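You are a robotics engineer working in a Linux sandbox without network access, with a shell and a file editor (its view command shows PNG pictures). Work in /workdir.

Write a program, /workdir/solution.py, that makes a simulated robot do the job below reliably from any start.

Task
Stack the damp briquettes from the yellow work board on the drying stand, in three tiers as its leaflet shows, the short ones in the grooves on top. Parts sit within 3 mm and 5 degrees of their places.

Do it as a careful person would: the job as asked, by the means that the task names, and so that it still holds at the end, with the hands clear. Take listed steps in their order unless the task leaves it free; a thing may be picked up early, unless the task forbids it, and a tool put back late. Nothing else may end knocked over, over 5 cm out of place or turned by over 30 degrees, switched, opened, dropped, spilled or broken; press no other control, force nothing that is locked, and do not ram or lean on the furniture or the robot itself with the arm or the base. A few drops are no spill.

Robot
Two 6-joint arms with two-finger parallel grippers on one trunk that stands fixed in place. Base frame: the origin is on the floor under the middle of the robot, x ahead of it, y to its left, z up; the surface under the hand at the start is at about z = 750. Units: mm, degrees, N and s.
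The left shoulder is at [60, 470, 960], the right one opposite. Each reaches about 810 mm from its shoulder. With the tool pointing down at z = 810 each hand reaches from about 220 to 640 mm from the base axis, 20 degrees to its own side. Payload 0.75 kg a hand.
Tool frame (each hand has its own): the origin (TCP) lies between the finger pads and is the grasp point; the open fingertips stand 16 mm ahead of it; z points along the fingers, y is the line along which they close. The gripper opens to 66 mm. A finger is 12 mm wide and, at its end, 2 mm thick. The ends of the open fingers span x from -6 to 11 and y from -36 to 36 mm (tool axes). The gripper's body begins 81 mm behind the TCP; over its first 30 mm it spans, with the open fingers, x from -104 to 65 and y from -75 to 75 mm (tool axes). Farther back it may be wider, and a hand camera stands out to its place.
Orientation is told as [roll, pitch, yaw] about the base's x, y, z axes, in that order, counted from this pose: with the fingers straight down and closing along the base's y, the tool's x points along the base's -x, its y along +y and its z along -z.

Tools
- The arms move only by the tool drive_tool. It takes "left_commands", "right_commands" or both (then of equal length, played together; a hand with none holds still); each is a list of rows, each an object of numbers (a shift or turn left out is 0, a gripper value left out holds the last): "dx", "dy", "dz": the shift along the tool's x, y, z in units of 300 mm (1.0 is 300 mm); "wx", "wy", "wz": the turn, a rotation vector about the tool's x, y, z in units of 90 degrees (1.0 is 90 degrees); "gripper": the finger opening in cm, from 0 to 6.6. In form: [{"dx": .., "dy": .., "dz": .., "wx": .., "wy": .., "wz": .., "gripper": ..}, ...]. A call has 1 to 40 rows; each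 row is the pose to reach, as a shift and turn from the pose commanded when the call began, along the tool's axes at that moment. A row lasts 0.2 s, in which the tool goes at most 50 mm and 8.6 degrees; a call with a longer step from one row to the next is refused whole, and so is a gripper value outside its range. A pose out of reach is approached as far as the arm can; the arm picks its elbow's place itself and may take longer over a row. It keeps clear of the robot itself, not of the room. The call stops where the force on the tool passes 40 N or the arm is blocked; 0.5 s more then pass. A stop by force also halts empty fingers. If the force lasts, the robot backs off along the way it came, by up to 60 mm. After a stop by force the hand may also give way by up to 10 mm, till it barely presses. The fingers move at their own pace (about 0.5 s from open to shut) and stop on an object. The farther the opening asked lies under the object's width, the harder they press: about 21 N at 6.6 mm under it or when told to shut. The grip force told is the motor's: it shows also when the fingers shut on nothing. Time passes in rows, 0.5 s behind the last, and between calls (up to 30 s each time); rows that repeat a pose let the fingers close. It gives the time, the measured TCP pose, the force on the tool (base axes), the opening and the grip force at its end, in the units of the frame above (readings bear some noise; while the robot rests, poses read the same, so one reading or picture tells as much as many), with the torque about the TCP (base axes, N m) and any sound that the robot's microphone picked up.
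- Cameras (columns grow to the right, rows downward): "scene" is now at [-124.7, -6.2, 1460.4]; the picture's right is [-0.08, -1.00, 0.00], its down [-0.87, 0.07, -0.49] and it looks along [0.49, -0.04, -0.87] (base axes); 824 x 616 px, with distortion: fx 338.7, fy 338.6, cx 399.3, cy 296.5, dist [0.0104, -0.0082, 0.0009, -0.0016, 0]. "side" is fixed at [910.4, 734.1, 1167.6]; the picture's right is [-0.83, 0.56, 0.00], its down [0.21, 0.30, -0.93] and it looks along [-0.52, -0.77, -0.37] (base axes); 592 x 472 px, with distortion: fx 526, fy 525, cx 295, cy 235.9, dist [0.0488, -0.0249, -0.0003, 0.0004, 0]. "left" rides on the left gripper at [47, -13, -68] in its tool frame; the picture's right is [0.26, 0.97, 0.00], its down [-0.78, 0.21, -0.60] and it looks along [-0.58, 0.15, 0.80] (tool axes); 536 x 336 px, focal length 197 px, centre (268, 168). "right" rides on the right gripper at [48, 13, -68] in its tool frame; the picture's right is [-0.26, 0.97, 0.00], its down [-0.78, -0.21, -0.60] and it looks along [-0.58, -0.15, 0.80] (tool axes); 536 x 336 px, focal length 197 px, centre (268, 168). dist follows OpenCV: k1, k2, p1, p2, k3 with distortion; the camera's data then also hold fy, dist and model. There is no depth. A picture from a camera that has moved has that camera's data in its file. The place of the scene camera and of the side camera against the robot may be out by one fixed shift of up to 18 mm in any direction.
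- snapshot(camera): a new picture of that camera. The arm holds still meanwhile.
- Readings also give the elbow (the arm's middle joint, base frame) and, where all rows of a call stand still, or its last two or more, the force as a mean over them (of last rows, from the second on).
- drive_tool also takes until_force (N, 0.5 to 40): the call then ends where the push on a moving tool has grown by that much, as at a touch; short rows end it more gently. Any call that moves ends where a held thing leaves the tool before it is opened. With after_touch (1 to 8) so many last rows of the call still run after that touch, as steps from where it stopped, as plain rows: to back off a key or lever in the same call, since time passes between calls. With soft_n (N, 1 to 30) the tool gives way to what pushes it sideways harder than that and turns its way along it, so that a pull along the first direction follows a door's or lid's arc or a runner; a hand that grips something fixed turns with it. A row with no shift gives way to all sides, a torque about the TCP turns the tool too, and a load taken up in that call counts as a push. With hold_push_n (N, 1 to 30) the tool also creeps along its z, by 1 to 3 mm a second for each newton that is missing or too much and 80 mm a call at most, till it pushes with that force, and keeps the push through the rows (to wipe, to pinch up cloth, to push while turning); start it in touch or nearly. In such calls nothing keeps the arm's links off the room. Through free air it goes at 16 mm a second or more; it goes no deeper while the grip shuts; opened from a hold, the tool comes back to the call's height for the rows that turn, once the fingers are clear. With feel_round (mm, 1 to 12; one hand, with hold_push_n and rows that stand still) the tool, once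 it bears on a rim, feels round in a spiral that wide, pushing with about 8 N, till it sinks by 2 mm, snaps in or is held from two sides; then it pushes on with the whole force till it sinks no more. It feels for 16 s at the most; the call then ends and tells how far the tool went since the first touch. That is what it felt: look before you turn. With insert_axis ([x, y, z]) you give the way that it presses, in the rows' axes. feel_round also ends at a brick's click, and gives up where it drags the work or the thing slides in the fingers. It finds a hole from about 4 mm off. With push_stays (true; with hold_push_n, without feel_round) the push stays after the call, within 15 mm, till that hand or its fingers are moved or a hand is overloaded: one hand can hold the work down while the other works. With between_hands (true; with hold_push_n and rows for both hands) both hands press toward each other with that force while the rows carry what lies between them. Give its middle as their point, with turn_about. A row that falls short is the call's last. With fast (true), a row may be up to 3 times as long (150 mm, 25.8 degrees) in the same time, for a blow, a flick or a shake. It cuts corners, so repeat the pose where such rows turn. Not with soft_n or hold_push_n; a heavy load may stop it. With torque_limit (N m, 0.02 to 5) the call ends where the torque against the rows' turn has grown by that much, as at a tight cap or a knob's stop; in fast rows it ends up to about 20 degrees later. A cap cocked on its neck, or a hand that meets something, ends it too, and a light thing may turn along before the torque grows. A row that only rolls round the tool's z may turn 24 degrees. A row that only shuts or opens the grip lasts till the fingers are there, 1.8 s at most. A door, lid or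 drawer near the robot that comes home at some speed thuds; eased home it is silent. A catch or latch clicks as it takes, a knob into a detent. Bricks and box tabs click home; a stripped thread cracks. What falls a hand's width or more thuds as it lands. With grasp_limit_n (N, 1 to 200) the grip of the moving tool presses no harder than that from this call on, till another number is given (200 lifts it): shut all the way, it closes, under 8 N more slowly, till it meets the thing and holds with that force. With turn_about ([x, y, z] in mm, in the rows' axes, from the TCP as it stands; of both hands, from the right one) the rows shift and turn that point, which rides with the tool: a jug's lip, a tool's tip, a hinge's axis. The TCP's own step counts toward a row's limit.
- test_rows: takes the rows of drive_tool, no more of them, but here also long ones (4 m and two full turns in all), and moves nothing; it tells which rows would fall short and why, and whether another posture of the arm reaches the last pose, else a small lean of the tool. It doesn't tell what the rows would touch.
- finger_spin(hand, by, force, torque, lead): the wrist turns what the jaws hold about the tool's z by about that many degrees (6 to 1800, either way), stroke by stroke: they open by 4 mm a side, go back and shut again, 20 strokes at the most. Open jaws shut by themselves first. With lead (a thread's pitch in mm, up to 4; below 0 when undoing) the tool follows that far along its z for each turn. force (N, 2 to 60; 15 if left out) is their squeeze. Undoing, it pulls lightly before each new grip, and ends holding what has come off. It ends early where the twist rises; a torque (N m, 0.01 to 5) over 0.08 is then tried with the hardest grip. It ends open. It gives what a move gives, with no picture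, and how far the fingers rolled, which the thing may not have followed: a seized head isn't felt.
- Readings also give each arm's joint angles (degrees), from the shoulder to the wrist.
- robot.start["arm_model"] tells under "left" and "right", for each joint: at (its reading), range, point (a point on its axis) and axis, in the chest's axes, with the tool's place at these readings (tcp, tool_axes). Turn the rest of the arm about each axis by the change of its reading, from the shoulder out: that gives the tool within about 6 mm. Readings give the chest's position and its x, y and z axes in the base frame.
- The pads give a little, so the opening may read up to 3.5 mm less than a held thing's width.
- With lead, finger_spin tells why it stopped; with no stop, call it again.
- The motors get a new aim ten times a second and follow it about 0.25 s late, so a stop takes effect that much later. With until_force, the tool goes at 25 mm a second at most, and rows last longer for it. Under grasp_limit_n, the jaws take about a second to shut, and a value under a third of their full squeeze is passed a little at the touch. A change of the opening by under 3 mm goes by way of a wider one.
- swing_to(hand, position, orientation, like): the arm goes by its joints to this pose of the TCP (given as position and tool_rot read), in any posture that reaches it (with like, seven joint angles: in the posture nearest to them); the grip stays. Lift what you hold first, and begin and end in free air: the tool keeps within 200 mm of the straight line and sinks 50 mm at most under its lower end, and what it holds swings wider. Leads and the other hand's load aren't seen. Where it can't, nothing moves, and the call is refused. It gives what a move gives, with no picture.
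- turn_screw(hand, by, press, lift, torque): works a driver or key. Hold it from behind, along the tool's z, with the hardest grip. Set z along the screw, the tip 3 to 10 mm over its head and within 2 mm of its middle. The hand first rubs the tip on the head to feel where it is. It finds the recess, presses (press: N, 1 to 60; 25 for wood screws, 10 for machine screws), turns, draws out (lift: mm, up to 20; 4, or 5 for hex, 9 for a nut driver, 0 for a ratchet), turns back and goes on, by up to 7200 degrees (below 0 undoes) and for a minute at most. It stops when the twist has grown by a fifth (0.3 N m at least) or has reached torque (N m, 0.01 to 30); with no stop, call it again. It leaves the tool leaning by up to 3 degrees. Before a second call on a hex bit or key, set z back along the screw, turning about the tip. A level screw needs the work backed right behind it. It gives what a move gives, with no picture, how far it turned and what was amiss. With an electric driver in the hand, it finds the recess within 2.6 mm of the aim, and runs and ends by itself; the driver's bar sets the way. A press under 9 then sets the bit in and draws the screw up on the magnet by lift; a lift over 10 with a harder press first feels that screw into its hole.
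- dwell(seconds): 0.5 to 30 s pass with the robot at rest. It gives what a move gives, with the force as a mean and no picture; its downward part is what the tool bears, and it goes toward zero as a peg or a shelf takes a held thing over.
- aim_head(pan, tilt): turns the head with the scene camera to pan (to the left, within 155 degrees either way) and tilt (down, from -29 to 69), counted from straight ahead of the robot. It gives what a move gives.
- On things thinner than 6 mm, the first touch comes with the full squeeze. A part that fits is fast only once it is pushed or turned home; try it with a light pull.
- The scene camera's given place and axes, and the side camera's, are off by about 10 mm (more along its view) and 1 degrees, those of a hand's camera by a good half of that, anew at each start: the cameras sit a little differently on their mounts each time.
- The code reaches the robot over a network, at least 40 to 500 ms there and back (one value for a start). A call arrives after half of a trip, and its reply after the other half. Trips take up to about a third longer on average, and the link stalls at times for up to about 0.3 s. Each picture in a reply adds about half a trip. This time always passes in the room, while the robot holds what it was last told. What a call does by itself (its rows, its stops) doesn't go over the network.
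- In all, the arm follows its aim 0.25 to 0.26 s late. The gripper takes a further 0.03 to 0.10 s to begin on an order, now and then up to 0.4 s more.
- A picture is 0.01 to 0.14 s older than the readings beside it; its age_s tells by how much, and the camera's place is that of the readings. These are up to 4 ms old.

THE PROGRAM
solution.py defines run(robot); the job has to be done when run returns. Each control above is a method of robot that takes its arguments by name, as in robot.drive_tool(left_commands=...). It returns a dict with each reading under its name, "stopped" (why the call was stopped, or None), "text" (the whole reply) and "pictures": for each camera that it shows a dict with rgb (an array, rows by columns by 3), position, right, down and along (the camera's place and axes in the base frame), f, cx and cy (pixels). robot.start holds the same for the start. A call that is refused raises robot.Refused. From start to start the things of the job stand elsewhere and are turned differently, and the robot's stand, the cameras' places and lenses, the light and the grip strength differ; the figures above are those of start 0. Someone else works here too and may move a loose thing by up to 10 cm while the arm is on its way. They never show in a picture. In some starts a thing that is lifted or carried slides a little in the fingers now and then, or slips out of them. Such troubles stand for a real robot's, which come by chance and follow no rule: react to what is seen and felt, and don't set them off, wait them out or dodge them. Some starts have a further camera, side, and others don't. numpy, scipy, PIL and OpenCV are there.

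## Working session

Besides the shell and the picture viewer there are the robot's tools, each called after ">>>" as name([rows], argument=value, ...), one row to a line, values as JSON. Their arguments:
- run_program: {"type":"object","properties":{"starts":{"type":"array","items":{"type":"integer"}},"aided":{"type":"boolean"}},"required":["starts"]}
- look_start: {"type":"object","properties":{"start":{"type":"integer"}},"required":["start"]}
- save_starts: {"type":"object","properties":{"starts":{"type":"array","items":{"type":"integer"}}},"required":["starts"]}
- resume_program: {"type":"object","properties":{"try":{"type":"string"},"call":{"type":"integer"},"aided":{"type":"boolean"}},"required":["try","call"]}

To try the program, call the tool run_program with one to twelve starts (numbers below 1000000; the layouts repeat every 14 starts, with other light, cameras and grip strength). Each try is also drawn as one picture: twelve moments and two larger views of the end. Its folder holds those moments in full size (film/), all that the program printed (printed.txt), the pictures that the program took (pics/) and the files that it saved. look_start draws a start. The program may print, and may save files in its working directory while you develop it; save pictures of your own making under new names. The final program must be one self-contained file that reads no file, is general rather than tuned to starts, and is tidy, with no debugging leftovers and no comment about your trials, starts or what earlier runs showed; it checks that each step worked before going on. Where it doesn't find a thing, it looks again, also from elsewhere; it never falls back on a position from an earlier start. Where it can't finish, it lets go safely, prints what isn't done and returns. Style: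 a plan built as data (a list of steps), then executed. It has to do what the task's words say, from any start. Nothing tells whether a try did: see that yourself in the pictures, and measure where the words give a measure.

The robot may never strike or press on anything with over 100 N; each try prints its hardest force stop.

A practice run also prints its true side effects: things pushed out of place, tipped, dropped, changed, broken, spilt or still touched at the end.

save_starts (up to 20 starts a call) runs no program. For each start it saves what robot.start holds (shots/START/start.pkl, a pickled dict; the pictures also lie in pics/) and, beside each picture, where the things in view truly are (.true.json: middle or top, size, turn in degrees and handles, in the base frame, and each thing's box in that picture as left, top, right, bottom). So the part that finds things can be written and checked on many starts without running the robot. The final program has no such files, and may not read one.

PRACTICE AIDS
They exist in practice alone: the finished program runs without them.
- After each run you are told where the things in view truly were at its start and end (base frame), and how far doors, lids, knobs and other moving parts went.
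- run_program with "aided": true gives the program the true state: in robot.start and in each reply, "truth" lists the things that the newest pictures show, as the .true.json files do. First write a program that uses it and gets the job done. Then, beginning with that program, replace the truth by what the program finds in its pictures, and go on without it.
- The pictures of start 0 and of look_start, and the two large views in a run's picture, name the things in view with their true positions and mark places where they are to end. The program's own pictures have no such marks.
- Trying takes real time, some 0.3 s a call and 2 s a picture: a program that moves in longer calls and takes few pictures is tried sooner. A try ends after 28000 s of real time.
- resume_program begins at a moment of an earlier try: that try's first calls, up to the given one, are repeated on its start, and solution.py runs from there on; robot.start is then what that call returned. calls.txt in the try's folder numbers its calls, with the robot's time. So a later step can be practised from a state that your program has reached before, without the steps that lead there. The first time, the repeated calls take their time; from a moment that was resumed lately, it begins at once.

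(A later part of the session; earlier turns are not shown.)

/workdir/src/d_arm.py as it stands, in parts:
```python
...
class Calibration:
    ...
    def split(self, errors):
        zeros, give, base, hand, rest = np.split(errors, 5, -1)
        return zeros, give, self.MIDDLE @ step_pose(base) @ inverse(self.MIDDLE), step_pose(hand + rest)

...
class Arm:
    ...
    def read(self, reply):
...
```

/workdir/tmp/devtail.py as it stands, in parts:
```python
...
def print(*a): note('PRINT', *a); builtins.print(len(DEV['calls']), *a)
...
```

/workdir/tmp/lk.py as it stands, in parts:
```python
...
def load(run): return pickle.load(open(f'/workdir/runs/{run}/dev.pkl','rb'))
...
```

```bash
cd /workdir && cat src/g_job.py
```

```text
# ---------------------------------------------------------------- the plan (places in the stand's frame)

Step = namedtuple("Step", "name shape places")


def tier(k):
    return [pose((x * NOTCH_PITCH, 0, FIRST_TIER + k * TIER + RADIUS), turn(Z, 90)) for x in (-1.5, -0.5, 0.5, 1.5)]


def rails(k):
    return [pose((0, y * RAIL_GAP, FIRST_TIER + k * TIER)) for y in (-0.5, 0.5)]


def grooves(*numbers):
    rise = np.sqrt((2 * RADIUS) ** 2 - (NOTCH_PITCH / 2) ** 2)
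    return [shifted(tier(2)[k], (NOTCH_PITCH / 2, 0, rise)) for k in numbers]


PLAN = [Step("first tier", LONG, tier(0)),
        Step("first pair of rails", RAIL, rails(0)),
        Step("second tier", LONG, tier(1)),
        Step("second pair of rails", RAIL, rails(1)),
        Step("third tier", LONG, tier(2)),
        Step("middle groove", SHORT, grooves(1)),
        Step("outer grooves", SHORT, grooves(0, 2))]

# ---------------------------------------------------------------- carrying it out

PARKING = {"left": pose((260, 620, 1080), DOWN), "right": pose((240, -620, 1100), DOWN)}
HEAD = dict(pan=5, tilt=54)
SQUEEZE = {LONG: 16, SHORT: 16, RAIL: 200}                  # N; the damp ones are held gently
ROUGH = np.array([1.2, 1.2, 1.5, 2.0, 2.0, 1.5])            # tolerances: mm along x, y, z and degrees about them
FINE = np.array([0.5, 0.5, 0.9, 0.8, 0.8, 0.4])
SEATED = {LONG: (2.4, 4), SHORT: (2.8, 4), RAIL: (4, 4)}    # mm and degrees from its place that a part may seem to sit


def misfit(part, place):
    """How far a part is from a place, in mm and degrees. It may lie either way round, and a briquette rolled."""
    off = inverse(place) @ part.pose
    cosine = abs(off[0, 0]) if part.shape is not RAIL else min(abs(off[0, 0]), off[2, 2])
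    return np.array([size(off[:3, 3]), np.degrees(np.arccos(min(cosine, 1)))])


class Job:
    def __init__(self, robot):
        self.robot, self.world, self.eye, self.carried = robot, None, None, None
        self.arms = [Arm(robot, name) for name in PARKING]

    # ------------------------------------------------------------ looking

    def scene_view(self):
        view = View(self.robot.snapshot(camera="scene")["pictures"]["scene"])
        view.pose = view.pose if self.eye is None else self.eye
        return view

    def survey(self):
        for arm in self.arms:
            self.park(arm)
        self.world.survey(self.scene_view(), held=[arm.held for arm in self.arms])

    def look(self, arm, spans, view=None):
        """Fit what is near the hand to a picture of its camera, which also tells where the hand truly is."""
        view, world, tool = view or arm.snapshot(), self.world, arm.tool
        near = [p for p in world.parts if size(p.at - tool[:3, 3]) < 240 and p is not arm.held]
        wanted, fingers = [world.stand, world.board] + world.give_slack(near), arm.fingers()
        before, world.board.slack = [body.pose for body in wanted], FLAT / 4
        step, doubt = fit(view, world.bodies + fingers, wanted, arm.calibration.tool_doubt(arm.joints), tool,
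                          fingers + [p for p in world.parts if p is arm.held], spans)
        world.board.slack = None
        matched = sum((b.support - 0.45) * b.seen for b in wanted) > -5
        for body, T in zip(wanted, before):
            if not matched or body.support < 0.5:
                body.pose = T
        if not matched:
            raise Trouble(f"the {arm.name} hand's picture does not show what was expected")
        arm.calibration.correct(arm.joints, step, doubt)
        if arm.held is not None:
            self.find_in_hand(arm, view)
        return view

    def find_in_hand(self, arm, view):
        """See how the held part sits between the fingers. If it has shifted there, seek it farther afield."""
        part, bodies = arm.held, self.world.bodies + arm.fingers()
        start, (closing, tcp) = arm.tool @ arm.in_hand, inverse(arm.in_hand)[:3, 1::2].T
        view.pose, part.pose, part.pivot = arm.tool @ arm.mount, start, pose(tcp * (part.shape is RAIL))
        part.slack = np.r_[2.5 - 2.1 * np.abs(closing), (0.8 if arm.grip_used.firm else 3) + 2.2 * np.abs(closing)]
        part.slack[3] *= 1 if part.shape is RAIL else 0.01
        fit(view, bodies, [part], spans=(10, 5, 4))
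        if part.support < 0.7:
            moves = [np.zeros(6)] + [np.r_[X * mm, 0 * X] for mm in (-16, -8, 8, 16)]
            moves += [np.r_[0 * X, closing * degrees] for degrees in (-20, -10, 10, 20)]
            moves += [np.r_[0 * X, X * degrees] for degrees in (-36, -24, -12, 12, 24, 36) if not arm.grip_used.firm]
            rivals = [Body(part.shape, start @ part.pivot @ step_pose(move) @ inverse(part.pivot)) for move in moves]
            for rival in rivals:
                rival.pivot, rival.slack = part.pivot, part.slack * (1.5 if arm.grip_used.firm else 2.5)
            choose(view, bodies, part, rivals, (20, 10, 5, 4), lead=10)
        if part.support < 0.45:
            part.pose = start
        arm.in_hand = inverse(arm.tool) @ part.pose

    def identify(self, arm, view, part):
        """Make sure from close by whether a briquette is long or short, or whether a rail stands or lies."""
        rivals = [Body(RAIL, T) for T in part.twins] if part.shape is RAIL else [
            Body(shape, part.pose @ pose(X * mm)) for shape in (LONG, SHORT) for mm in (-15.5, 15.5)]
        if rivals:
            choose(view, self.world.bodies + arm.fingers(), part, self.world.give_slack(rivals), (22, 8, 4), lead=5)

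    def search(self, shape):
        """Look over the work area with the hands' cameras till a loose part of this shape is found."""
        world = self.world
        doubtful = [p.at for p in world.loose() if shape is not RAIL and world.missing(p.shape) < 0]
        grid = [(x, y, 0) for y in (0, 230, -230, -420) for x in (60, 230, -110)]
        for point in doubtful + list(apply(world.board.pose, grid)):
            arm = min(self.arms, key=lambda a: size(a.linkage.shoulder - point))
            try:
                self.clear_way_for(arm)
                self.go(arm, self.viewpoint(arm, point, 190), OPEN)
                view = self.look(arm, (14, 6, 4))
            except Trouble:
                continue
            for part in [p for p in world.loose() if p.shape is not RAIL and p.seen > 30]:
                self.identify(arm, view, part)
            if not world.loose(shape):
                world.add_new(view, arm.fingers())
            if world.loose(shape):
                return
        raise Trouble(f"no further {shape.name} is to be seen")

    def viewpoint(self, arm, point, distance):
        """An easy posture in which the hand's camera sees a point."""
        aside = unit(np.cross(Z, arm.linkage.shoulder - point))
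        leans, yaws = np.arange(0, 50, 5), np.arange(-90, 91, 30)
        tools = pose(point) @ turned(aside, leans)[:, None] @ turned(Z, yaws) @ pose(distance * Z, DOWN)
        joints = arm.calibration.solve(tools)
        cost = strain(arm, joints) + (leans[:, None] / 25) ** 2
        return joints.reshape(-1, 6)[cost.argmin()]

    def calibrate(self, arm):
        """Find the camera on the hand by the fingers' outline, and the hand in the world by the stand."""
        good = 0
        for distance, opening in ((190, OPEN), (120, 36), (240, 50), (160, OPEN), (200, 36)):
            self.go(arm, self.viewpoint(arm, self.world.stand.at, distance), opening)
            view, fingers = arm.snapshot(), arm.fingers()
            fit(view, fingers, fingers, np.diag([5, 5, 5, 0.4, 0.4, 0.4]) ** 2 / (1 + 3 * good), spans=(45, 14, 6, 4))
            if min(finger.support for finger in fingers) > 0.5:
                arm.mount = inverse(arm.tool) @ view.pose
                try:
                    self.look(arm, (24, 8, 4) if good else (60, 24, 8, 4), view)
                    good += 1
                except Trouble as trouble:
                    print(trouble)
            if good == 2:
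                return self.park(arm)
        raise Trouble(f"the {arm.name} hand's camera does not find the stand")

    # ------------------------------------------------------------ moving

    def go(self, arm, joints, opening=None):
        obstacles = [b for b in self.world.bodies if b is not arm.held]
        arm.travel(route(arm, joints, obstacles, max(arm.width, opening or 0)), opening)

    def park(self, arm):
        joints = arm.linkage.solve(PARKING[arm.name])
        if np.abs(arm.joints - joints).max() > 5:
            self.go(arm, joints)

    def clear_way_for(self, arm):
        for other in self.arms:
            if other is not arm:
                self.park(other)

    def get_ready(self):
        for arm in self.arms:
            here = arm.linkage.forward(arm.joints)
            above = shifted(here, Z * max(PARKING[arm.name][2, 3] - here[2, 3], 0))
            arm.travel([arm.linkage.solve(T, 30) for T in (above, PARKING[arm.name])], OPEN)
            arm.take_aim()
        self.robot.aim_head(**HEAD)
        view = self.scene_view()
        self.world, self.eye = World(view), view.pose
        for arm in self.arms:
            self.calibrate(arm)

    def take(self, hold):
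        """Look at a part from above, close in, grip it and lift it."""
        arm, grip, part = hold.arm, hold.grip, hold.target
        shape, stance = part.shape, upright(part)

        def tool(back):
            return part.pose @ hold.turn @ grip.pose @ pose(-back * Z)

        self.clear_way_for(arm)
        self.go(arm, arm.calibration.solve(tool(75)), grip.opening)
        for back, spans in ((34, (22, 8, 4)), (3, (10, 5, 4))):
            view = self.look(arm, spans)
            if back > 30:
                self.identify(arm, view, part)
            if part.support < 0.55:
                self.world.parts.remove(part)
            if part.support < 0.55 or part.shape is not shape or upright(part) != stance:
                raise Trouble(f"the {shape.name} is not where it seemed to be")
            arm.glide(tool(back))
        arm.settle(tool(0), ROUGH)
        arm.grip(0, SQUEEZE[shape])
        if abs(arm.width - grip.width + 1) > (4 if grip.firm else 7):
            arm.grip(grip.opening)
            arm.glide(tool(60))
            raise Trouble(f"the fingers did not close properly on the {shape.name}")
        arm.held, arm.in_hand, arm.grip_used = part, inverse(grip.pose), grip
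        self.carried, part.twins = part, []
        arm.glide(shifted(arm.tool, 30 * Z))
        if not grip.firm:
            self.look(arm, (14, 6, 4))

    def put(self, hold):
        """Bring the held part over its target, line it up by eye, lower it, let go and see how it sits."""
        arm, part, target = hold.arm, hold.arm.held, hold.target
        on_pegs = part.shape is RAIL and target.place is not None
        last = 19.0 if on_pegs else 1.0

        def tool(above):
            return shifted(target.pose, above * Z) @ hold.turn @ inverse(arm.in_hand)

        self.go(arm, arm.calibration.solve(tool(last + 26)))
        self.look(arm, (12, 5, 4))
        arm.glide(tool(last + 2))
        for _ in range(6):
            arm.settle(tool(last), FINE if target.place is not None else ROUGH)
            self.look(arm, (6, 4))
            if part.support < 0.45 and target.place is not None:
                arm.grip_used = arm.grip_used._replace(firm=None)
                raise Trouble(f"it is not clear how the {part.shape.name} sits in the hand")
            if (np.abs(step_between(arm.tool, tool(last))) > 2 * (FINE if target.place is not None else ROUGH)).any():
                continue
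            if not on_pegs:
                break
            arm.glide(tool(-3), pace=6, free=False)
            self.look(arm, (10, 5, 4))
            if (misfit(part, target.pose) < (3, 2)).all():
                break
            arm.glide(tool(last + 4), free=False)
        else:
            raise Trouble(f"the {part.shape.name} could not be brought home")
        arm.held = self.carried = None
        part.pose = part.pose if part.shape is RAIL else levelled(part.pose)
        arm.grip(arm.width + RELEASE_ROOM)
        arm.glide(arm.tool @ pose(-40 * Z))
        self.look(arm, (10, 5, 4))
        if target.place is not None:
            if part.support < 0.5 or (misfit(part, target.pose) > SEATED[part.shape]).any():
                raise Trouble(f"the {part.shape.name} does not sit in its place")
            part.place = target.place
            part.pose = target.pose if on_pegs else part.pose

    # ------------------------------------------------------------ the steps

    def open_places(self, step):
        places = [Body(step.shape, self.world.stand.pose @ place, place) for place in step.places]
        return [p for p in places if not any(part.place is p.place for part in self.world.parts)]

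    def plan(self, parts, targets, bodies=None):
        return plan_transfer(self.world, self.arms, parts, targets, bodies or self.world.bodies)

    def carry(self, chain, targets):
        """Do the first stage of a chain. Where to put the part is decided anew once it is seen in the hand."""
        if chain is not None and self.carried is None:
            self.take(chain[0])
            chain = self.plan([self.carried], targets)
        if chain is None:
            raise Trouble(f"no hand can bring the {targets[0].shape.name} there")
        self.put(chain[1])

    def make_room(self, parts, places):
        """Set aside a loose part that is in the way of those that are wanted."""
        world = self.world
        chain = self.plan(parts, places, [b for b in world.bodies if b not in world.loose()])
        if chain is None:
            raise Trouble(f"no hand reaches a {parts[0].shape.name}")

        def hindrance(body):
            return sum(min(crowding(h.arm, (h.target.pose @ h.turn @ h.grip.pose)[None], [h.grip.opening], [body])[0], 50)
                       + max(22 - gaps(apply(h.target.pose, h.target.shape.probes), [body]).min(), 0) for h in chain)

        blocker = max((p for p in world.loose() if p is not chain[0].target), key=hindrance, default=None)
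        spots = [s for s in free_spots(world, blocker.shape, world.bodies)[::5] if not hindrance(s)] if blocker else []
        if not spots:
            raise Trouble(f"there is no room to handle a {parts[0].shape.name}")
        self.carry(self.plan([blocker], spots), spots)

    def transfer(self, step):
        """Bring one part to a place of the step, or at least nearer to that."""
        world, targets = self.world, self.open_places(step)
        astray = [self.carried] if self.carried else [p for p in world.loose() if world.on_stand(p)][:1]
        if astray and astray[0].shape is not step.shape:
            targets = free_spots(world, astray[0].shape, world.bodies)
        elif not world.loose(step.shape):
            self.search(step.shape)
        parts = astray or world.loose(step.shape)
        chain = self.plan(parts, targets)
        if chain is None and not astray:
            self.make_room(parts, targets)
        else:
            self.carry(chain, targets)

    def fill(self, step):
        """Transfer parts till all places of the step are filled. Give up when that gets nowhere."""
        idle = 0
        while count := len(self.open_places(step)):
            try:
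                self.survey()
                self.transfer(step)
            except Trouble as trouble:
                print(f"{step.name}: {trouble}")
                if self.carried and all(arm.held is None for arm in self.arms):
                    self.world.parts.remove(self.carried)
                    self.carried = None
            idle = idle + 1 if len(self.open_places(step)) >= count else 0
            if idle > 6:
                raise Trouble(f"the {step.name} makes no headway")

    def finish(self):
        """Set down what is still held, and take the hands away."""
        for arm in self.arms if self.world else ():
            try:
                if arm.held is not None:
                    spots = free_spots(self.world, arm.held.shape, self.world.bodies)
                    self.carry(self.plan([arm.held], spots), spots)
                self.park(arm)
            except Trouble as trouble:
                print(trouble)


def run(robot):
    job, to_do = Job(robot), list(PLAN)
    try:
        job.get_ready()
        while to_do:
            job.fill(to_do[0])
            to_do.pop(0)
    except (Trouble, robot.Refused) as trouble:
        print(f"Stopped: {trouble}. Not done: {', '.join(step.name for step in to_do)}.")
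    job.finish()
```

```bash
cd /workdir && ls runs tmp; cat tmp/lk.py tmp/mk.py tmp/ed.py; cat tmp/t2.py; cat tmp/p1.py
```

```text
runs:
002_start9
003_start0
004_start0
005_start13
005_start2
005_start4
005_start7
005_start8
006_start0
006_start1
006_start10
006_start11
006_start12
006_start3
006_start5
006_start6
006_start9
007_start0
008_start0
008_start13
008_start4
008_start8
009_start14
009_start15
009_start17
009_start18
009_start20
009_start21
009_start24
009_start27

tmp:
D.pkl
base.py
c_view_old.py
cald.py
calf.py
devtail.py
dims.py
ed.py
exp1.py
fr.py
fr2.py
fr3.py
g1.py
h1.py
h2.py
ih.py
kin.pkl
kin.py
kin2.py
kin3.py
lk.py
m1.png
m2.png
m3.png
mk.py
mont.py
mounts.pkl
o1.txt
o2.txt
obs.py
obs2.py
p1.py
p2.py
p3.py
p4.py
poses.pkl
scene_poses.pkl
surveys.pkl
sv.py
t1.py
t2.py
t3.py
t4.py
t5.py
t6.py
t7.py
two.pkl
worlds.pkl
# usage: lk.py RUN cols fit# fit# ...   (negative: before the fit)
import sys
from sv import *
SH={s.name:s for s in (LONG,SHORT,RAIL,STAND,BOARD,TABLE,LEAFLET,BIN,PLATFORM)}; SH['finger1']=FINGERS[1]; SH['finger-1']=FINGERS[-1]
def load(run): return pickle.load(open(f'/workdir/runs/{run}/dev.pkl','rb'))
def picture(D,call):
    while D['calls'][call-1][0]!='snapshot': call-=1
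    p=dict(list(D['calls'][call-1][2]['pictures'].values())[0]); p['rgb']=cv2.imdecode(np.frombuffer(p['rgb'],np.uint8),cv2.IMREAD_COLOR); return p
def scene(D,k,before=False):
    L=D['looks'][k]; v=View(picture(D,L['call'])); v.pose=L['v0'] if before else L['v']; B=[];W=[]
    for n,a,b,w,sl,su,se in L['bodies']:
        B.append(Body(SH[n],a if before else b)); B[-1].slack=sl
        if w: W.append(B[-1])
    return v,B,W,L
if __name__=='__main__':
    D=load(sys.argv[1]); ims=[]
    for a in sys.argv[3:]:
        raw=a.startswith('r'); a=a.lstrip('r')
        v,B,W,L=scene(D,abs(int(a)),a.startswith('-'))
        k=2 if v.rgb.shape[1]<600 else 2.5
        crop=None if v.rgb.shape[1]<600 else (230,140,680,400)
        if raw:
            im=cv2.resize(np.clip(v.rgb,0,255).astype(np.uint8),None,fx=k,fy=k,interpolation=cv2.INTER_CUBIC)
            if crop: im=im[int(crop[1]*k):int(crop[3]*k),int(crop[0]*k):int(crop[2]*k)]
        else: im=draw(v,B,[b for b in B if b in W or b.shape.name=='finger'],k,crop)
        im=np.ascontiguousarray(im); cv2.putText(im,'%s call %d'%(a,L['call']),(5,22),0,0.7,(255,255,0),2); ims.append(im)
    tile(ims,int(sys.argv[2]),'m1.png')
# usage: mk.py cols scale RUN:fit ...   (-n before, rN raw)
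from lk import *
cache={}; ims=[]; K=float(sys.argv[2])
for spec in sys.argv[3:]:
    run,a=spec.split(':'); D=cache.get(run) or cache.setdefault(run,load(run))
    raw=a.startswith('r'); a=a.lstrip('r'); v,B,W,L=scene(D,abs(int(a)),a.startswith('-'))
    hand=v.rgb.shape[1]<600; k=K if hand else K*536/380; crop=None if hand else (245,150,625,388)
    im=draw(v,B,[b for b in B if (b in W or B.index(b) in L['riders'] or b.shape.name=='finger') and not raw or b.shape.name=='board'],k,crop)
    im=np.ascontiguousarray(im); cv2.putText(im,'%s %s call %d'%(run[4:],a,L['call']),(5,18),0,0.55,(255,255,255),2); ims.append(im)
tile(ims,int(sys.argv[1]),'m1.png')
def sub(path,*pairs):
    path='/workdir/'+path; s=open(path).read()
    for a,b in zip(pairs[::2],pairs[1::2]):
        assert a in s,(path,a)
        s=s.replace(a,b)
    open(path,'w').write(s)
def between(path,a,b,new):
    path='/workdir/'+path; s=open(path).read(); i=s.index(a); j=s.index(b,i) if b else len(s)
    open(path,'w').write(s[:i]+new+s[j:])
import sys
from sv import *
P=pickle.load(open('surveys.pkl','rb')); ims=[]
for st in (list(map(int,sys.argv[1:])) or range(14)):
    t=time.time(); v=View(P[st]); w=World(v); TB=true_bodies(st); to_true=TB[0].pose@inverse(w.stand.pose); out=[]; used=set()
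    for b in TB[3:]:
        c=[p for p in w.parts if p.shape is b.shape]; mid=b.shape.corners.mean(0)
        p=min(c,key=lambda p:size(apply(to_true@p.pose,mid)-apply(b.pose,mid))); d=size(apply(to_true@p.pose,mid)-apply(b.pose,mid))
        if d>6 or upright(p)!=upright(b): out.append('%s@%s off %.0f %s'%(b.shape.name[:4],b.at[:2].round(),d,upright(p)))
    print(st,[len(w.loose(s)) for s in (LONG,SHORT,RAIL)],'rails',['%.0f/%.0f'%(100*p.support,p.seen) for p in w.loose(RAIL)],out,'%.0fs'%(time.time()-t))
    if sys.argv[1:]: ims.append(draw(v,w.bodies,w.parts+[w.stand],4,(270,190,570,370)))
if ims: tile(ims,2 if len(ims)>1 else 1,'m1.png')
import sys
from sv import *
P=pickle.load(open('surveys.pkl','rb'))
import os
if not os.path.exists('worlds.pkl'):
    W={}
    for st in range(14):
        w=World(View(P[st])); TB=true_bodies(st); to_true=TB[0].pose@inverse(w.stand.pose)
        W[st]=[(b.shape.name,to_true@b.pose) for b in w.clutter+[p for p in w.parts if p.shape is SHORT]]
    pickle.dump(W,open('worlds.pkl','wb'))
W=pickle.load(open('worlds.pkl','rb')); SH={s.name:s for s in (SHORT,LEAFLET,BIN)}
class R: pass
def places(shape,T,xs,ys,z,a):
    return [Body(shape,T@pose((x,y,z),turn(Z,a)),1) for x in xs for y in ys]
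for st in map(int,sys.argv[1:]):
    r=R(); r.start=pickle.load(open(f'../shots/{st}/start.pkl','rb')); arms=[Arm(r,h) for h in('left','right')]
    TB=true_bodies(st); w=World.__new__(World); w.stand,w.board,w.table=TB[:3]; w.platform=Body(PLATFORM,pose())
    w.parts=TB[3:]+[Body(SHORT,T) for n,T in W[st] if 'short' in n]; w.clutter=[Body(SH[n],T) for n,T in W[st] if 'short' not in n]
    S=w.stand.pose; plan=[]
    for k in range(3):
        plan.append(places(LONG,S,(-81,-27,27,81),(0,),45.5+56*k,90))
        if k<2: plan.append(places(RAIL,S,(0,),(-28,28),28+56*k,0))
    plan.append(places(SHORT,S,(-54,0,54),(0,),45.5+112+22.3,90))
    out='%d:'%st; t0=time.time(); tm=0
    for pl in plan:
        while pl:
            parts=w.loose(pl[0].shape)
            if not parts: out+=' none'; break
            t=time.time()
            ch=plan_transfer(w,arms,parts,pl,w.bodies)
            if ch is None: ch=plan_transfer(w,arms,parts,pl,[b for b in w.bodies if b not in w.loose()]); out+=' BLOCKED'
            if ch is None: out+=' FAIL(%s %s)'%(pl[0].shape.name[:4],[p.at[:2].round().tolist() for p in parts]); parts[0].pose=pl[0].pose; parts[0].place=1; pl.pop(0); continue
            tm=max(tm,time.time()-t)
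            def d(h):
                T=h.target.pose@h.turn@h.grip.pose; q=h.arm.calibration.solve(T)
                return '%s%s%.0f/e%.0f'%(h.arm.name[0],{26:'LEG',17.5:'PIN'}.get(h.grip.width,''),np.degrees(np.arccos(min(1,-T[2,2]))),q[2])
            if len(ch)>2: out+=' [%s %s]'%(ch[0].target.at[:2].round().astype(int),'>'.join(d(h) for h in ch))
            else: out+=' '+d(ch[0])[0]
            p=ch[0].target; p.pose=ch[-1].target.pose; p.place=1; pl.remove(ch[-1].target)
        out+=' |'
    print(out,'%.0fs max %.1f'%(time.time()-t0,tm),flush=True)
```

```bash
cd /workdir && grep -n "" runs/009_start14/log.txt | sed -n '/^[0-9]*:52[0-9] /,$p' | cut -c1-260 | head -90
```

```text
879:520 921     drive r 5 miss 0.8 0.3 -1.0 -0.1 0.1 0.0 dq -0.07 4.68 1.65 0.10 -6.76 -0.55 err -0.07 0.31 -0.28 0.03 0.12 -0.12 F 1 2 2
880:521 921   fit#388 step -0.1 -0.2 -0.2 0.0 -0.0 0.0 | st98/90 bo98/102 sh93/70 sh62/21 sh90/59 0.2s
881:522 923     drive r 5 miss 0.1 -0.2 0.5 0.0 0.2 0.3 dq 0.09 4.00 1.08 -0.12 -5.24 -0.04 err -0.12 -0.03 -0.08 0.27 0.21 -0.62 F 1 0 3
882:523 924     drive r 1 miss 0.1 0.1 0.6 0.3 -0.2 -0.2 dq 0.00 0.41 0.08 0.06 -0.52 0.12 err -0.02 -0.23 0.29 0.03 -0.45 0.11 F 1 1 2
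883:524 926    grip (0, 16) 54.3 15.7
884:525 928     drive r 4 miss -0.6 -1.0 -3.5 -0.4 0.3 0.3 dq -0.01 -4.24 -0.65 0.02 4.90 -0.05 err -0.01 0.56 -0.03 -0.02 -0.03 -0.33 F 0 0 -5
885:525 928 PUT right short 316 104 939 hd 0 place z -0.00 0.54 -0.84 grip 0.0 3.8 6.0 q 62 53 44 16 55 -33
886:526 933     drive r 18 miss 1.2 -0.4 -10.2 -1.1 0.4 -0.2 dq 12.12 19.83 -63.10 17.62 14.43 6.46 err -0.03 1.05 -0.32 -0.37 0.30 0.37 F 6 12 0
887:527 933   fit#389 step -0.0 0.1 -0.1 -0.1 0.0 0.0 | bo100/46 RA100/9 LO80/20 LO64/50 0.4s
888:527 933   fit#390 step 0.0 0.0 0.0 0.0 0.0 0.0 |  0.0s
889:527 933   fit#391 step 0.0 0.0 0.0 0.0 0.0 0.0 |  0.0s
890:527 933   fit#392 step 0.0 0.0 0.0 0.0 0.0 0.0 |  0.0s
891:527 933   fit#393 step 0.0 0.0 0.0 0.0 0.0 0.0 |  0.0s
892:527 933   fit#394 step 0.0 0.0 0.0 0.0 0.0 0.0 |  0.0s
893:527 933   fit#395 step 0.0 0.0 0.0 0.0 0.0 0.0 | sh8/13 0.0s
894:527 933   fit#396 step 0.0 0.0 0.0 0.0 0.0 0.0 |  0.0s
895:527 933   fit#397 step 0.0 0.0 0.0 0.0 0.0 0.0 |  0.0s
896:527 933   fit#398 step 0.0 0.0 0.0 0.0 0.0 0.0 |  0.0s
897:527 933   fit#399 step 0.0 0.0 0.0 0.0 0.0 0.0 |  0.0s
898:527 933    inhand 3.8 0.0 6.0 axis -0.000 -1.000 -0.000 up 0.00 0.00 -1.00 w 54.3
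899:528 935     drive r 3 miss 0.4 -0.1 0.1 -0.0 0.1 0.1 dq 0.04 -0.55 4.03 1.13 -4.33 -1.85 err -0.07 0.12 -0.26 0.10 0.26 -0.07 F 6 12 1
900:529 936     drive r 1 miss 0.6 -0.1 0.3 0.2 -0.2 -0.1 dq 0.06 0.12 0.11 -0.08 -0.11 0.08 err -0.02 -0.21 0.40 0.00 -0.51 -0.09 F 2 1 3
901:530 937     drive r 1 miss -0.4 -1.0 -0.2 -0.2 0.1 -0.0 dq 0.04 0.00 0.00 0.03 0.05 0.00 err -0.02 -0.12 0.21 -0.01 0.12 0.06 F -1 -1 -2
902:531 938     drive r 1 miss 0.4 1.2 1.1 0.4 -0.0 0.1 dq 0.00 0.08 -0.05 0.03 -0.27 -0.12 err -0.04 0.07 -0.21 0.28 -0.16 -0.21 F -2 -3 1
903:532 938   fit#400 step 0.3 0.0 -0.1 -0.0 0.0 0.0 | bo100/25 RA89/18 LO57/46 0.3s
904:532 938   fit#401 step 0.0 0.0 0.0 0.0 0.0 0.0 |  0.0s
905:532 938   fit#402 step 0.0 0.0 0.0 0.0 0.0 0.0 |  0.0s
906:532 938   fit#403 step 0.0 0.0 0.0 0.0 0.0 0.0 |  0.0s
907:532 938   fit#404 step 0.0 0.0 0.0 0.0 0.0 0.0 |  0.0s
908:532 938   fit#405 step 0.0 0.0 0.0 0.0 0.0 0.0 |  0.0s
909:532 938   fit#406 step 0.0 0.0 0.0 0.0 0.0 0.0 |  0.0s
910:532 938   fit#407 step 0.0 0.0 0.0 0.0 0.0 0.0 |  0.0s
911:532 938   fit#408 step 0.0 0.0 0.0 0.0 0.0 0.0 |  0.0s
912:532 938   fit#409 step 0.0 0.0 0.0 0.0 0.0 0.0 |  0.0s
913:532 938   fit#410 step 0.0 0.0 0.0 0.0 0.0 0.0 |  0.0s
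914:532 938    inhand 3.8 0.0 6.0 axis -0.000 -1.000 -0.000 up 0.00 0.00 -1.00 w 54.3
915:532 938 PRINT middle groove: it is not clear how the short briquette sits in the hand
916:534 947     drive r 33 miss -5.8 2.4 7.0 -1.3 -1.4 -0.3 dq -101.78 -64.38 49.97 -16.10 43.38 -6.77 err -0.40 -2.14 0.31 -0.10 -0.08 -0.10 F 2 -2 2
917:534 947 SCENE
918:535 947   fit#411 step 0.0 0.0 0.0 0.0 0.0 0.0 | sh100/26 sh100/29 0.0s
919:535 947   fit#412 step 0.0 0.0 0.0 0.0 0.0 0.0 | lo71/21 0.0s
920:535 947 SURVEY [0, 3, 0] cpu 114
921:535 947 PUT right short 261 -180 777 hd 150  z -0.00 -0.00 -1.00 grip 0.0 3.8 6.0 q 56 35 105 -3 40 -1
922:537 956     drive r 21 miss -3.1 -1.3 -5.5 -0.7 0.5 0.2 dq 96.46 45.22 10.43 -3.15 -53.47 38.60 err 0.28 0.77 0.15 -0.01 -0.09 0.07 F 1 1 3
923:538 956   fit#413 step -0.2 -0.1 -0.1 -0.0 0.0 0.0 | st89/69 bo100/62 0.2s
924:538 956   fit#414 step 0.0 0.0 0.0 0.0 0.0 0.0 | sh65/57 0.0s
925:538 956   fit#415 step 0.0 0.0 0.0 0.0 0.0 0.0 | sh84/58 0.0s
926:538 956   fit#416 step 0.0 0.0 0.0 0.0 0.0 0.0 | sh38/61 0.0s
927:538 956   fit#417 step 0.0 0.0 0.0 0.0 0.0 0.0 | sh54/56 0.0s
928:538 956   fit#418 step 0.0 0.0 0.0 0.0 0.0 0.0 | sh53/66 0.0s
929:538 956   fit#419 step 0.0 0.0 0.0 0.0 0.0 0.0 | sh43/61 0.0s
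930:538 956   fit#420 step 0.0 0.0 0.0 0.0 0.0 0.0 | sh81/57 0.0s
931:538 956   fit#421 step 0.0 0.0 0.0 0.0 0.0 0.0 | sh86/57 0.0s
932:538 956   fit#422 step 0.0 0.0 0.0 0.0 0.0 0.0 | sh84/55 0.0s
933:538 956   fit#423 step 0.0 0.0 0.0 0.0 0.0 0.0 | sh82/56 0.0s
934:538 956   fit#424 step 0.0 0.0 0.0 0.0 0.0 0.0 | sh86/58 0.0s
935:538 956   fit#425 step 0.0 0.0 0.0 0.0 0.0 0.0 | sh86/58 0.0s
936:538 956   fit#426 step 0.0 0.0 0.0 0.0 0.0 0.0 | sh84/56 0.0s
937:538 956   fit#427 step 0.0 0.0 0.0 0.0 0.0 0.0 | sh82/57 0.0s
938:538 956   fit#428 step 0.0 0.0 0.0 0.0 0.0 0.0 | sh84/56 0.0s
939:538 956   fit#429 step 0.0 0.0 0.0 0.0 0.0 0.0 | sh86/58 0.0s
940:538 956    inhand 4.2 -1.0 5.8 axis -0.022 -0.999 -0.033 up -0.59 0.04 -0.81 w 54.3
941:539 959     drive r 13 miss -0.9 2.1 4.1 -10.4 5.0 0.8 dq -3.71 -3.33 26.90 160.84 -26.52 -162.03 err 1.60 -1.79 -7.40 -122.38 -11.93 122.83 F 3 4 -3
942:540 962     drive r 1 miss -11.6 -9.5 1.8 4.4 19.3 -44.7 dq 0.18 0.72 0.36 0.44 -1.55 0.19 err 0.22 -1.34 -0.80 -22.94 7.64 71.59 F 3 0 10
943:541 963     drive r 1 miss -18.1 -15.0 -2.9 -2.9 9.6 -5.0 dq 2.13 0.98 -0.19 -14.77 -6.10 -14.16 err -1.66 -0.74 -0.50 18.20 9.72 -12.35 F 0 -3 12
944:542 964     drive r 1 miss -22.0 -21.3 -7.6 -7.8 4.9 0.3 dq 0.38 0.79 -0.45 -7.70 -7.03 -7.52 err 1.40 -0.25 -0.15 -7.93 9.57 8.85 F -4 3 13
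945:543 964   fit#430 step -0.1 0.1 0.0 -0.0 0.1 -0.0 | st95/44 bo100/44 0.1s
946:543 964   fit#431 step 0.0 0.0 0.0 0.0 0.0 0.0 | sh86/57 0.0s
947:543 964    inhand 2.8 -1.0 4.4 axis -0.041 -0.997 -0.060 up -0.59 0.07 -0.81 w 54.6
948:544 966 STOP clock: 966.1
949:left_position: [256.1, 617.6, 1084.9]
950:left_tool_rot: [0.3, -0.8, -0.2]
951:left_wrist_force: [-0.5, 0.5, -0.1]
952:left_wrist_torque: [0.02, -0.03, 0.0]
953:left_gripper_width: 43.0
954:left_finger_force: 0.0
955:left_joint angles: [-37.2, -21.8, 0.0, 107.2, 0.3, 93.8, -37.4]
956:left_elbow: [15.1, 436.1, 1261.0]
957:right_position: [244.4, -190.3, 777.7]
958:right_tool_rot: [1.1, -13.6, 52.0]
959:right_wrist_force: [0.8, -0.6, 2.9]
960:right_wrist_torque: [0.02, -0.27, 0.17]
961:right_gripper_width: 54.5
962:right_finger_force: 16.1
963:right_joint angles: [56.6, 15.8, 0.0, 134.4, -0.1, 16.2, 4.5]
964:right_elbow: [136.9, -354.1, 1231
965:545 967 PRINT Stopped: it found no way there; nothing moved. Not done: middle groove, outer grooves.
966:545 967 PUT right short 524 -99 776 hd 120  z 0.32 0.26 -0.91 grip -0.6 -0.3 5.2 q 40 60 61 -4 35 15
967:546 974 STOP clock: 974.0
968:left_position: [256.1, 617.6, 1085.1]
```

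```bash
cd /workdir && grep -l -i short shots/*/pics/*.true.json | head; python3 - <<'E'
import json,glob,collections
c=collections.Counter()
for f in glob.glob('shots/*/pics/*.true.json'):
    d=json.load(open(f)); t=d if isinstance(d,list) else d.get('things',d)
    c[(f.split('_')[-1],len(t))]+=1
print(sorted(c.items()))
print(open('shots/0/pics/000_left.true.json').read()[:1500])
E
ls runs/009_start20; cat tmp/sv.py | head -60
```

```text
[(('left.true.json', 16), 14), (('right.true.json', 16), 14), (('scene.true.json', 16), 14), (('side.true.json', 16), 14)]
{"time_s": 0.0, "things": [{"name": "long damp briquette", "centre": [274.0, 329.0, 776.0], "size": [85.0, 35.0, 35.0], "yaw": -92.0, "tilt": 0, "foot_top_z": [759.0, 794.0], "box": [387, 40, 463, 90]}, {"name": "long damp briquette", "centre": [330.0, 329.0, 776.0], "size": [85.0, 35.0, 35.0], "yaw": 90.0, "tilt": 0, "foot_top_z": [759.0, 794.0], "box": [364, 88, 429, 126]}, {"name": "long damp briquette", "centre": [386.0, 329.0, 776.0], "size": [85.0, 35.0, 35.0], "yaw": -88.0, "tilt": 0, "foot_top_z": [759.0, 794.0], "box": [345, 124, 405, 156]}, {"name": "long damp briquette", "centre": [442.0, 329.0, 776.0], "size": [85.0, 35.0, 35.0], "yaw": -91.0, "tilt": 0, "foot_top_z": [759.0, 794.0], "box": [331, 153, 383, 180]}, {"name": "notched rail", "centre": [423.0, 109.0, 794.0], "size": [268.0, 26.0, 71.0], "yaw": -90.0, "tilt": 0, "foot_top_z": [759.0, 830.0], "box": [124, 95, 325, 168]}, {"name": "notched rail", "centre": [470.0, 109.0, 794.0], "size": [268.0, 26.0, 71.0], "yaw": -90.0, "tilt": 0, "foot_top_z": [759.0, 830.0], "box": [182, 152, 312, 191]}, {"name": "long damp briquette", "centre": [498.0, 329.0, 776.0], "size": [85.0, 35.0, 35.0], "yaw": 91.0, "tilt": 0, "foot_top_z": [759.0, 794.0], "box":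 [318, 177, 337, 198]}, {"name": "long damp briquette", "centre": [554.0, 329.0, 776.0], "size": [85.0, 35.0, 35.0], "yaw": -92.0, "tilt": 0, "foot_top_z": [759.0, 794.0], "box": [307, 196, 342, 220]}, {"name": "long damp briquette", "centre": [274.0, -111.0, 776.0], "
calls.txt
dev.pkl
film
film.png
log.txt
pics
printed.txt
solution.py
import pickle, time, json
from PIL import Image
for m in ('a_geom','b_shapes','c_view','c2_search','d_arm','e_world','f_plan'): exec(open(f'/workdir/src/{m}.py').read())
np.set_printoptions(linewidth=200,suppress=True,precision=2)
def survey_pic(st):
    if st in (2,4,7,8,13):
        return [r for t,r,c in pickle.load(open(f'/workdir/runs/005_start{st}/log.pkl','rb')) if t.startswith('snap scene')][0]['pictures']['scene']
    return [r for t,h,c,r in pickle.load(open(f'/workdir/runs/006_start{st}/log.pkl','rb'))[1] if t=='survey'][0]['pictures']['scene']
def tile(ims,cols,out):
    h=max(i.shape[0] for i in ims);w=max(i.shape[1] for i in ims)
    M=np.zeros((h*((len(ims)+cols-1)//cols),w*cols,3),np.uint8)
    for k,i in enumerate(ims): M[k//cols*h:k//cols*h+i.shape[0],k%cols*w:k%cols*w+i.shape[1]]=i
    Image.fromarray(M).save('/workdir/tmp/'+out)
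def truth(st):
    T={}
    for c in ['scene','left','right','side']:
        for t in json.load(open(f'/workdir/shots/{st}/pics/000_{c}.true.json'))['things']: T[(t['name'],tuple(t['centre']))]=t
    r0=min(k[1] for k in T if 'rail' in k[0])
    return (r0[0]-104,r0[1]),[(n,np.array(c),t['yaw']) for (n,c),t in sorted(T.items())]
def draw(view,bodies,wanted,k=2,crop=None):
    im=cv2.resize(np.clip(view.rgb,0,255).astype(np.uint8),None,fx=k,fy=k,interpolation=cv2.INTER_CUBIC)
    e=visible_edges(view,bodies,wanted,pitch=3)
    for p,s,b in zip(e.pixel,e.sides,e.body):
        q=(p+.5)*k-.5
        cv2.circle(im,(int(q[0]*8),int(q[1]*8)),7,((0,255,255) if bodies[b].shape is SHORT else (0,255,0)) if s[0]!=s[1] else (255,0,255),-1,cv2.LINE_AA,3)
    if crop: im=im[int(crop[1]*k):int(crop[3]*k),int(crop[0]*k):int(crop[2]*k)]
    return im
def true_bodies(st):
    (sx,sy),T=truth(st)
    B=[Body(STAND,pose((sx,sy,759),turn(Z,-90))),Body(BOARD,pose((sx+95,sy,759))),Body(TABLE,pose((sx+95,sy,750)))]
    for n,c,yaw in T:
        if 'rail' in n:
            if c[2]>770: B.append(Body(RAIL,pose(c-(0,0,35),turn(Z,yaw))))
            else: B.append(Body(RAIL,pose(c,turn(Z,yaw))@pose(axes=turn(X,-90))@pose((0,0,-35))))
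        else: B.append(Body(LONG,pose(c+(0,0,.5),turn(Z,yaw))))
    return B
```

```bash
cd /workdir && grep -n "PUT.*short" runs/009_start20/log.txt | head; awk '/PUT.*short.*place/{c++} c==1' runs/009_start20/log.txt | grep -v "0.0 0.0 0.0 0.0 0.0 0.0 |" | cut -c1-220 | head -50
```

```text
790:491 789 PUT right short 324 66 939 hd 1 place z -0.01 0.41 -0.91 grip 0.0 3.8 6.0 q 59 46 52 16 62 -36
844:520 831 PUT right short 324 12 939 hd 1 place z -0.00 0.21 -0.98 grip 0.0 3.8 6.0 q 58 43 55 9 72 -33
895:547 872 PUT right short 323 120 939 hd 1 place z -0.01 0.54 -0.84 grip 0.0 3.8 6.0 q 61 52 45 21 56 -37
930:558 893 PUT right short 457 26 776 hd 1  z -0.00 0.41 -0.91 grip 0.0 3.8 6.0 q 45 68 42 23 54 -55
964:581 936 PUT left short 323 120 939 hd 1 place z 0.00 0.00 -1.00 grip 0.0 3.8 6.0 q -53 31 74 -2 77 33
491 789 PUT right short 324 66 939 hd 1 place z -0.01 0.41 -0.91 grip 0.0 3.8 6.0 q 59 46 52 16 62 -36
492 793     drive r 17 miss -1.1 0.5 -10.2 -1.0 0.1 0.7 dq 26.96 7.14 -44.22 13.12 16.13 23.87 err 0.20 1.00 -0.05 -0.26 0.08 -0.48 F 7 10 0
493 793   fit#331 step -0.6 0.6 -0.3 -0.0 -0.0 0.0 | bo100/47 RA95/15 RA95/14 LO79/52 LO82/33 0.3s
493 793    inhand 3.8 0.0 6.0 axis -0.000 -1.000 -0.000 up 0.00 -0.00 -1.00 w 54.2
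494 795     drive r 3 miss 5.3 -4.1 1.0 0.1 -0.1 -0.7 dq -0.27 -0.37 3.67 0.71 -4.20 -0.61 err -0.65 -0.46 0.65 0.06 -0.33 -0.06 F 6 10 0
495 796     drive r 1 miss 1.3 -0.9 3.4 0.2 -0.1 -0.2 dq 0.65 0.34 0.00 0.05 -0.41 -0.12 err -0.15 -0.38 0.08 -0.03 0.01 0.10 F -1 -2 1
496 797     drive r 1 miss 1.0 -0.4 1.8 0.2 -0.1 -0.3 dq 0.16 0.33 0.00 0.00 -0.15 -0.10 err -0.10 -0.21 0.06 -0.04 -0.07 0.23 F -2 -3 0
497 798     drive r 1 miss -1.0 -0.2 -2.0 -0.4 0.1 0.2 dq 0.11 0.20 0.00 0.00 0.04 -0.21 err 0.09 0.24 -0.14 -0.09 0.33 0.01 F -4 -7 -0
498 798   fit#342 step -0.3 -0.0 0.1 -0.0 -0.0 0.0 | bo100/44 LO71/48 0.3s
498 798    inhand 4.7 -0.0 5.8 axis -0.000 -1.000 -0.000 up 0.00 0.00 -1.00 w 54.2
499 800     drive r 1 miss 0.7 -1.0 -0.4 -0.2 0.3 -0.1 dq -0.06 -0.09 -0.17 0.11 -0.14 0.04 err -0.15 0.11 -0.16 0.13 0.38 -0.01 F 1 2 -4
500 801     drive r 1 miss 1.3 -0.4 0.3 0.2 -0.1 -0.2 dq 0.13 0.00 -0.07 -0.07 -0.12 0.00 err -0.11 -0.13 0.21 -0.01 -0.32 0.04 F -0 0 -2
501 802     drive r 1 miss 1.5 0.5 0.4 0.3 -0.2 0.1 dq 0.13 0.05 -0.04 0.00 0.13 -0.03 err -0.12 0.03 -0.06 0.09 -0.28 -0.37 F 1 2 1
502 802   fit#344 step 0.0 -0.0 -0.1 0.0 0.0 -0.0 | bo100/45 LO76/49 LO36/11 0.3s
502 802    inhand 4.4 -0.1 5.2 axis -0.000 -1.000 -0.000 up -0.00 0.00 -1.00 w 54.2
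503 803     drive r 1 miss -0.9 -0.3 -0.6 -0.1 -0.1 0.0 dq 0.10 0.06 0.04 0.00 0.31 0.29 err 0.10 -0.12 0.32 -0.10 -0.19 0.06 F 2 3 0
504 804     drive r 1 miss 0.2 0.3 0.5 -0.0 -0.1 -0.2 dq -0.07 0.00 -0.11 0.00 -0.05 -0.04 err 0.06 0.02 -0.15 -0.23 0.04 0.37 F -2 -4 -3
505 804   fit#346 step -0.0 0.0 0.1 -0.0 0.0 0.0 | bo100/43 LO69/49 LO33/9 0.2s
505 804    inhand 4.9 -0.1 5.6 axis -0.001 -1.000 -0.001 up -0.00 0.00 -1.00 w 54.2
506 806    grip (62.2,) 62.2 0.2
507 808     drive r 5 miss 0.3 1.2 1.9 0.1 -0.2 -0.0 dq -0.94 -4.31 0.38 -0.10 4.04 -0.01 err 0.09 0.13 -0.55 -0.20 0.25 0.22 F 3 5 -2
508 808   fit#348 step 0.0 0.1 -0.3 -0.0 0.0 0.0 | bo100/53 LO78/49 LO97/32 LO100/8 sh90/10 0.4s
508 808 PLACED SH 1.3 0.6 0.7 0.3d lags -0.28 0.63 0.14 -0.26 -0.04 -0.19 0.10 2.39 0.40 -0.10 0.37 0.37
510 816     drive r 29 miss 0.1 1.3 6.3 -1.0 -1.7 0.3 dq -98.11 -53.60 42.06 -15.26 32.05 -4.72 err -0.02 -1.23 -0.24 0.33 -0.48 -0.26 F 3 -2 2
510 816 SCENE
511 816 SURVEY [0, 2, 0] cpu 82
511 816 TAKE right short 524 -236 777 hd 0  z 0.00 -0.21 -0.98 grip 0.0 3.8 6.0 q 30 60 58 -9 69 -55
513 823     drive r 24 miss -3.9 2.8 -3.3 -0.4 0.5 0.2 dq 71.13 68.04 -42.23 -8.38 -17.11 -16.21 err 0.49 0.33 0.09 0.03 0.26 0.20 F 0 -0 2
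514 823   fit#351 step -0.3 -0.0 0.3 -0.0 -0.0 0.0 | st100/14 bo100/88 sh100/63 0.1s
515 825     drive r 5 miss 2.5 -2.0 -1.1 -0.2 0.0 -0.1 dq -1.05 1.91 3.71 -0.26 -6.16 1.17 err -0.28 0.40 -0.52 -0.16 0.19 -0.15 F -2 0 2
516 825   fit#356 step -0.1 -0.1 0.2 -0.0 -0.0 0.0 | bo100/76 sh94/72 0.1s
517 827     drive r 4 miss -1.1 0.4 1.1 -0.1 0.1 0.1 dq -0.29 1.76 2.64 -0.19 -4.49 0.43 err 0.12 -0.19 0.16 -0.05 0.13 -0.01 F 1 0 3
518 828     drive r 1 miss -0.5 -0.8 -1.7 0.2 -0.2 -0.1 dq -0.18 0.35 0.08 0.03 -0.57 0.00 err -0.06 -0.17 0.68 -0.00 -0.76 0.17 F 2 1 1
519 830    grip (0, 16) 54.2 16.2
520 831     drive r 4 miss -3.9 -2.1 -8.6 -0.6 1.0 -0.0 dq -0.02 -2.93 -0.62 0.24 3.49 -0.71 err -0.00 0.77 0.39 0.08 0.01 -0.02 F 3 2 -4
```

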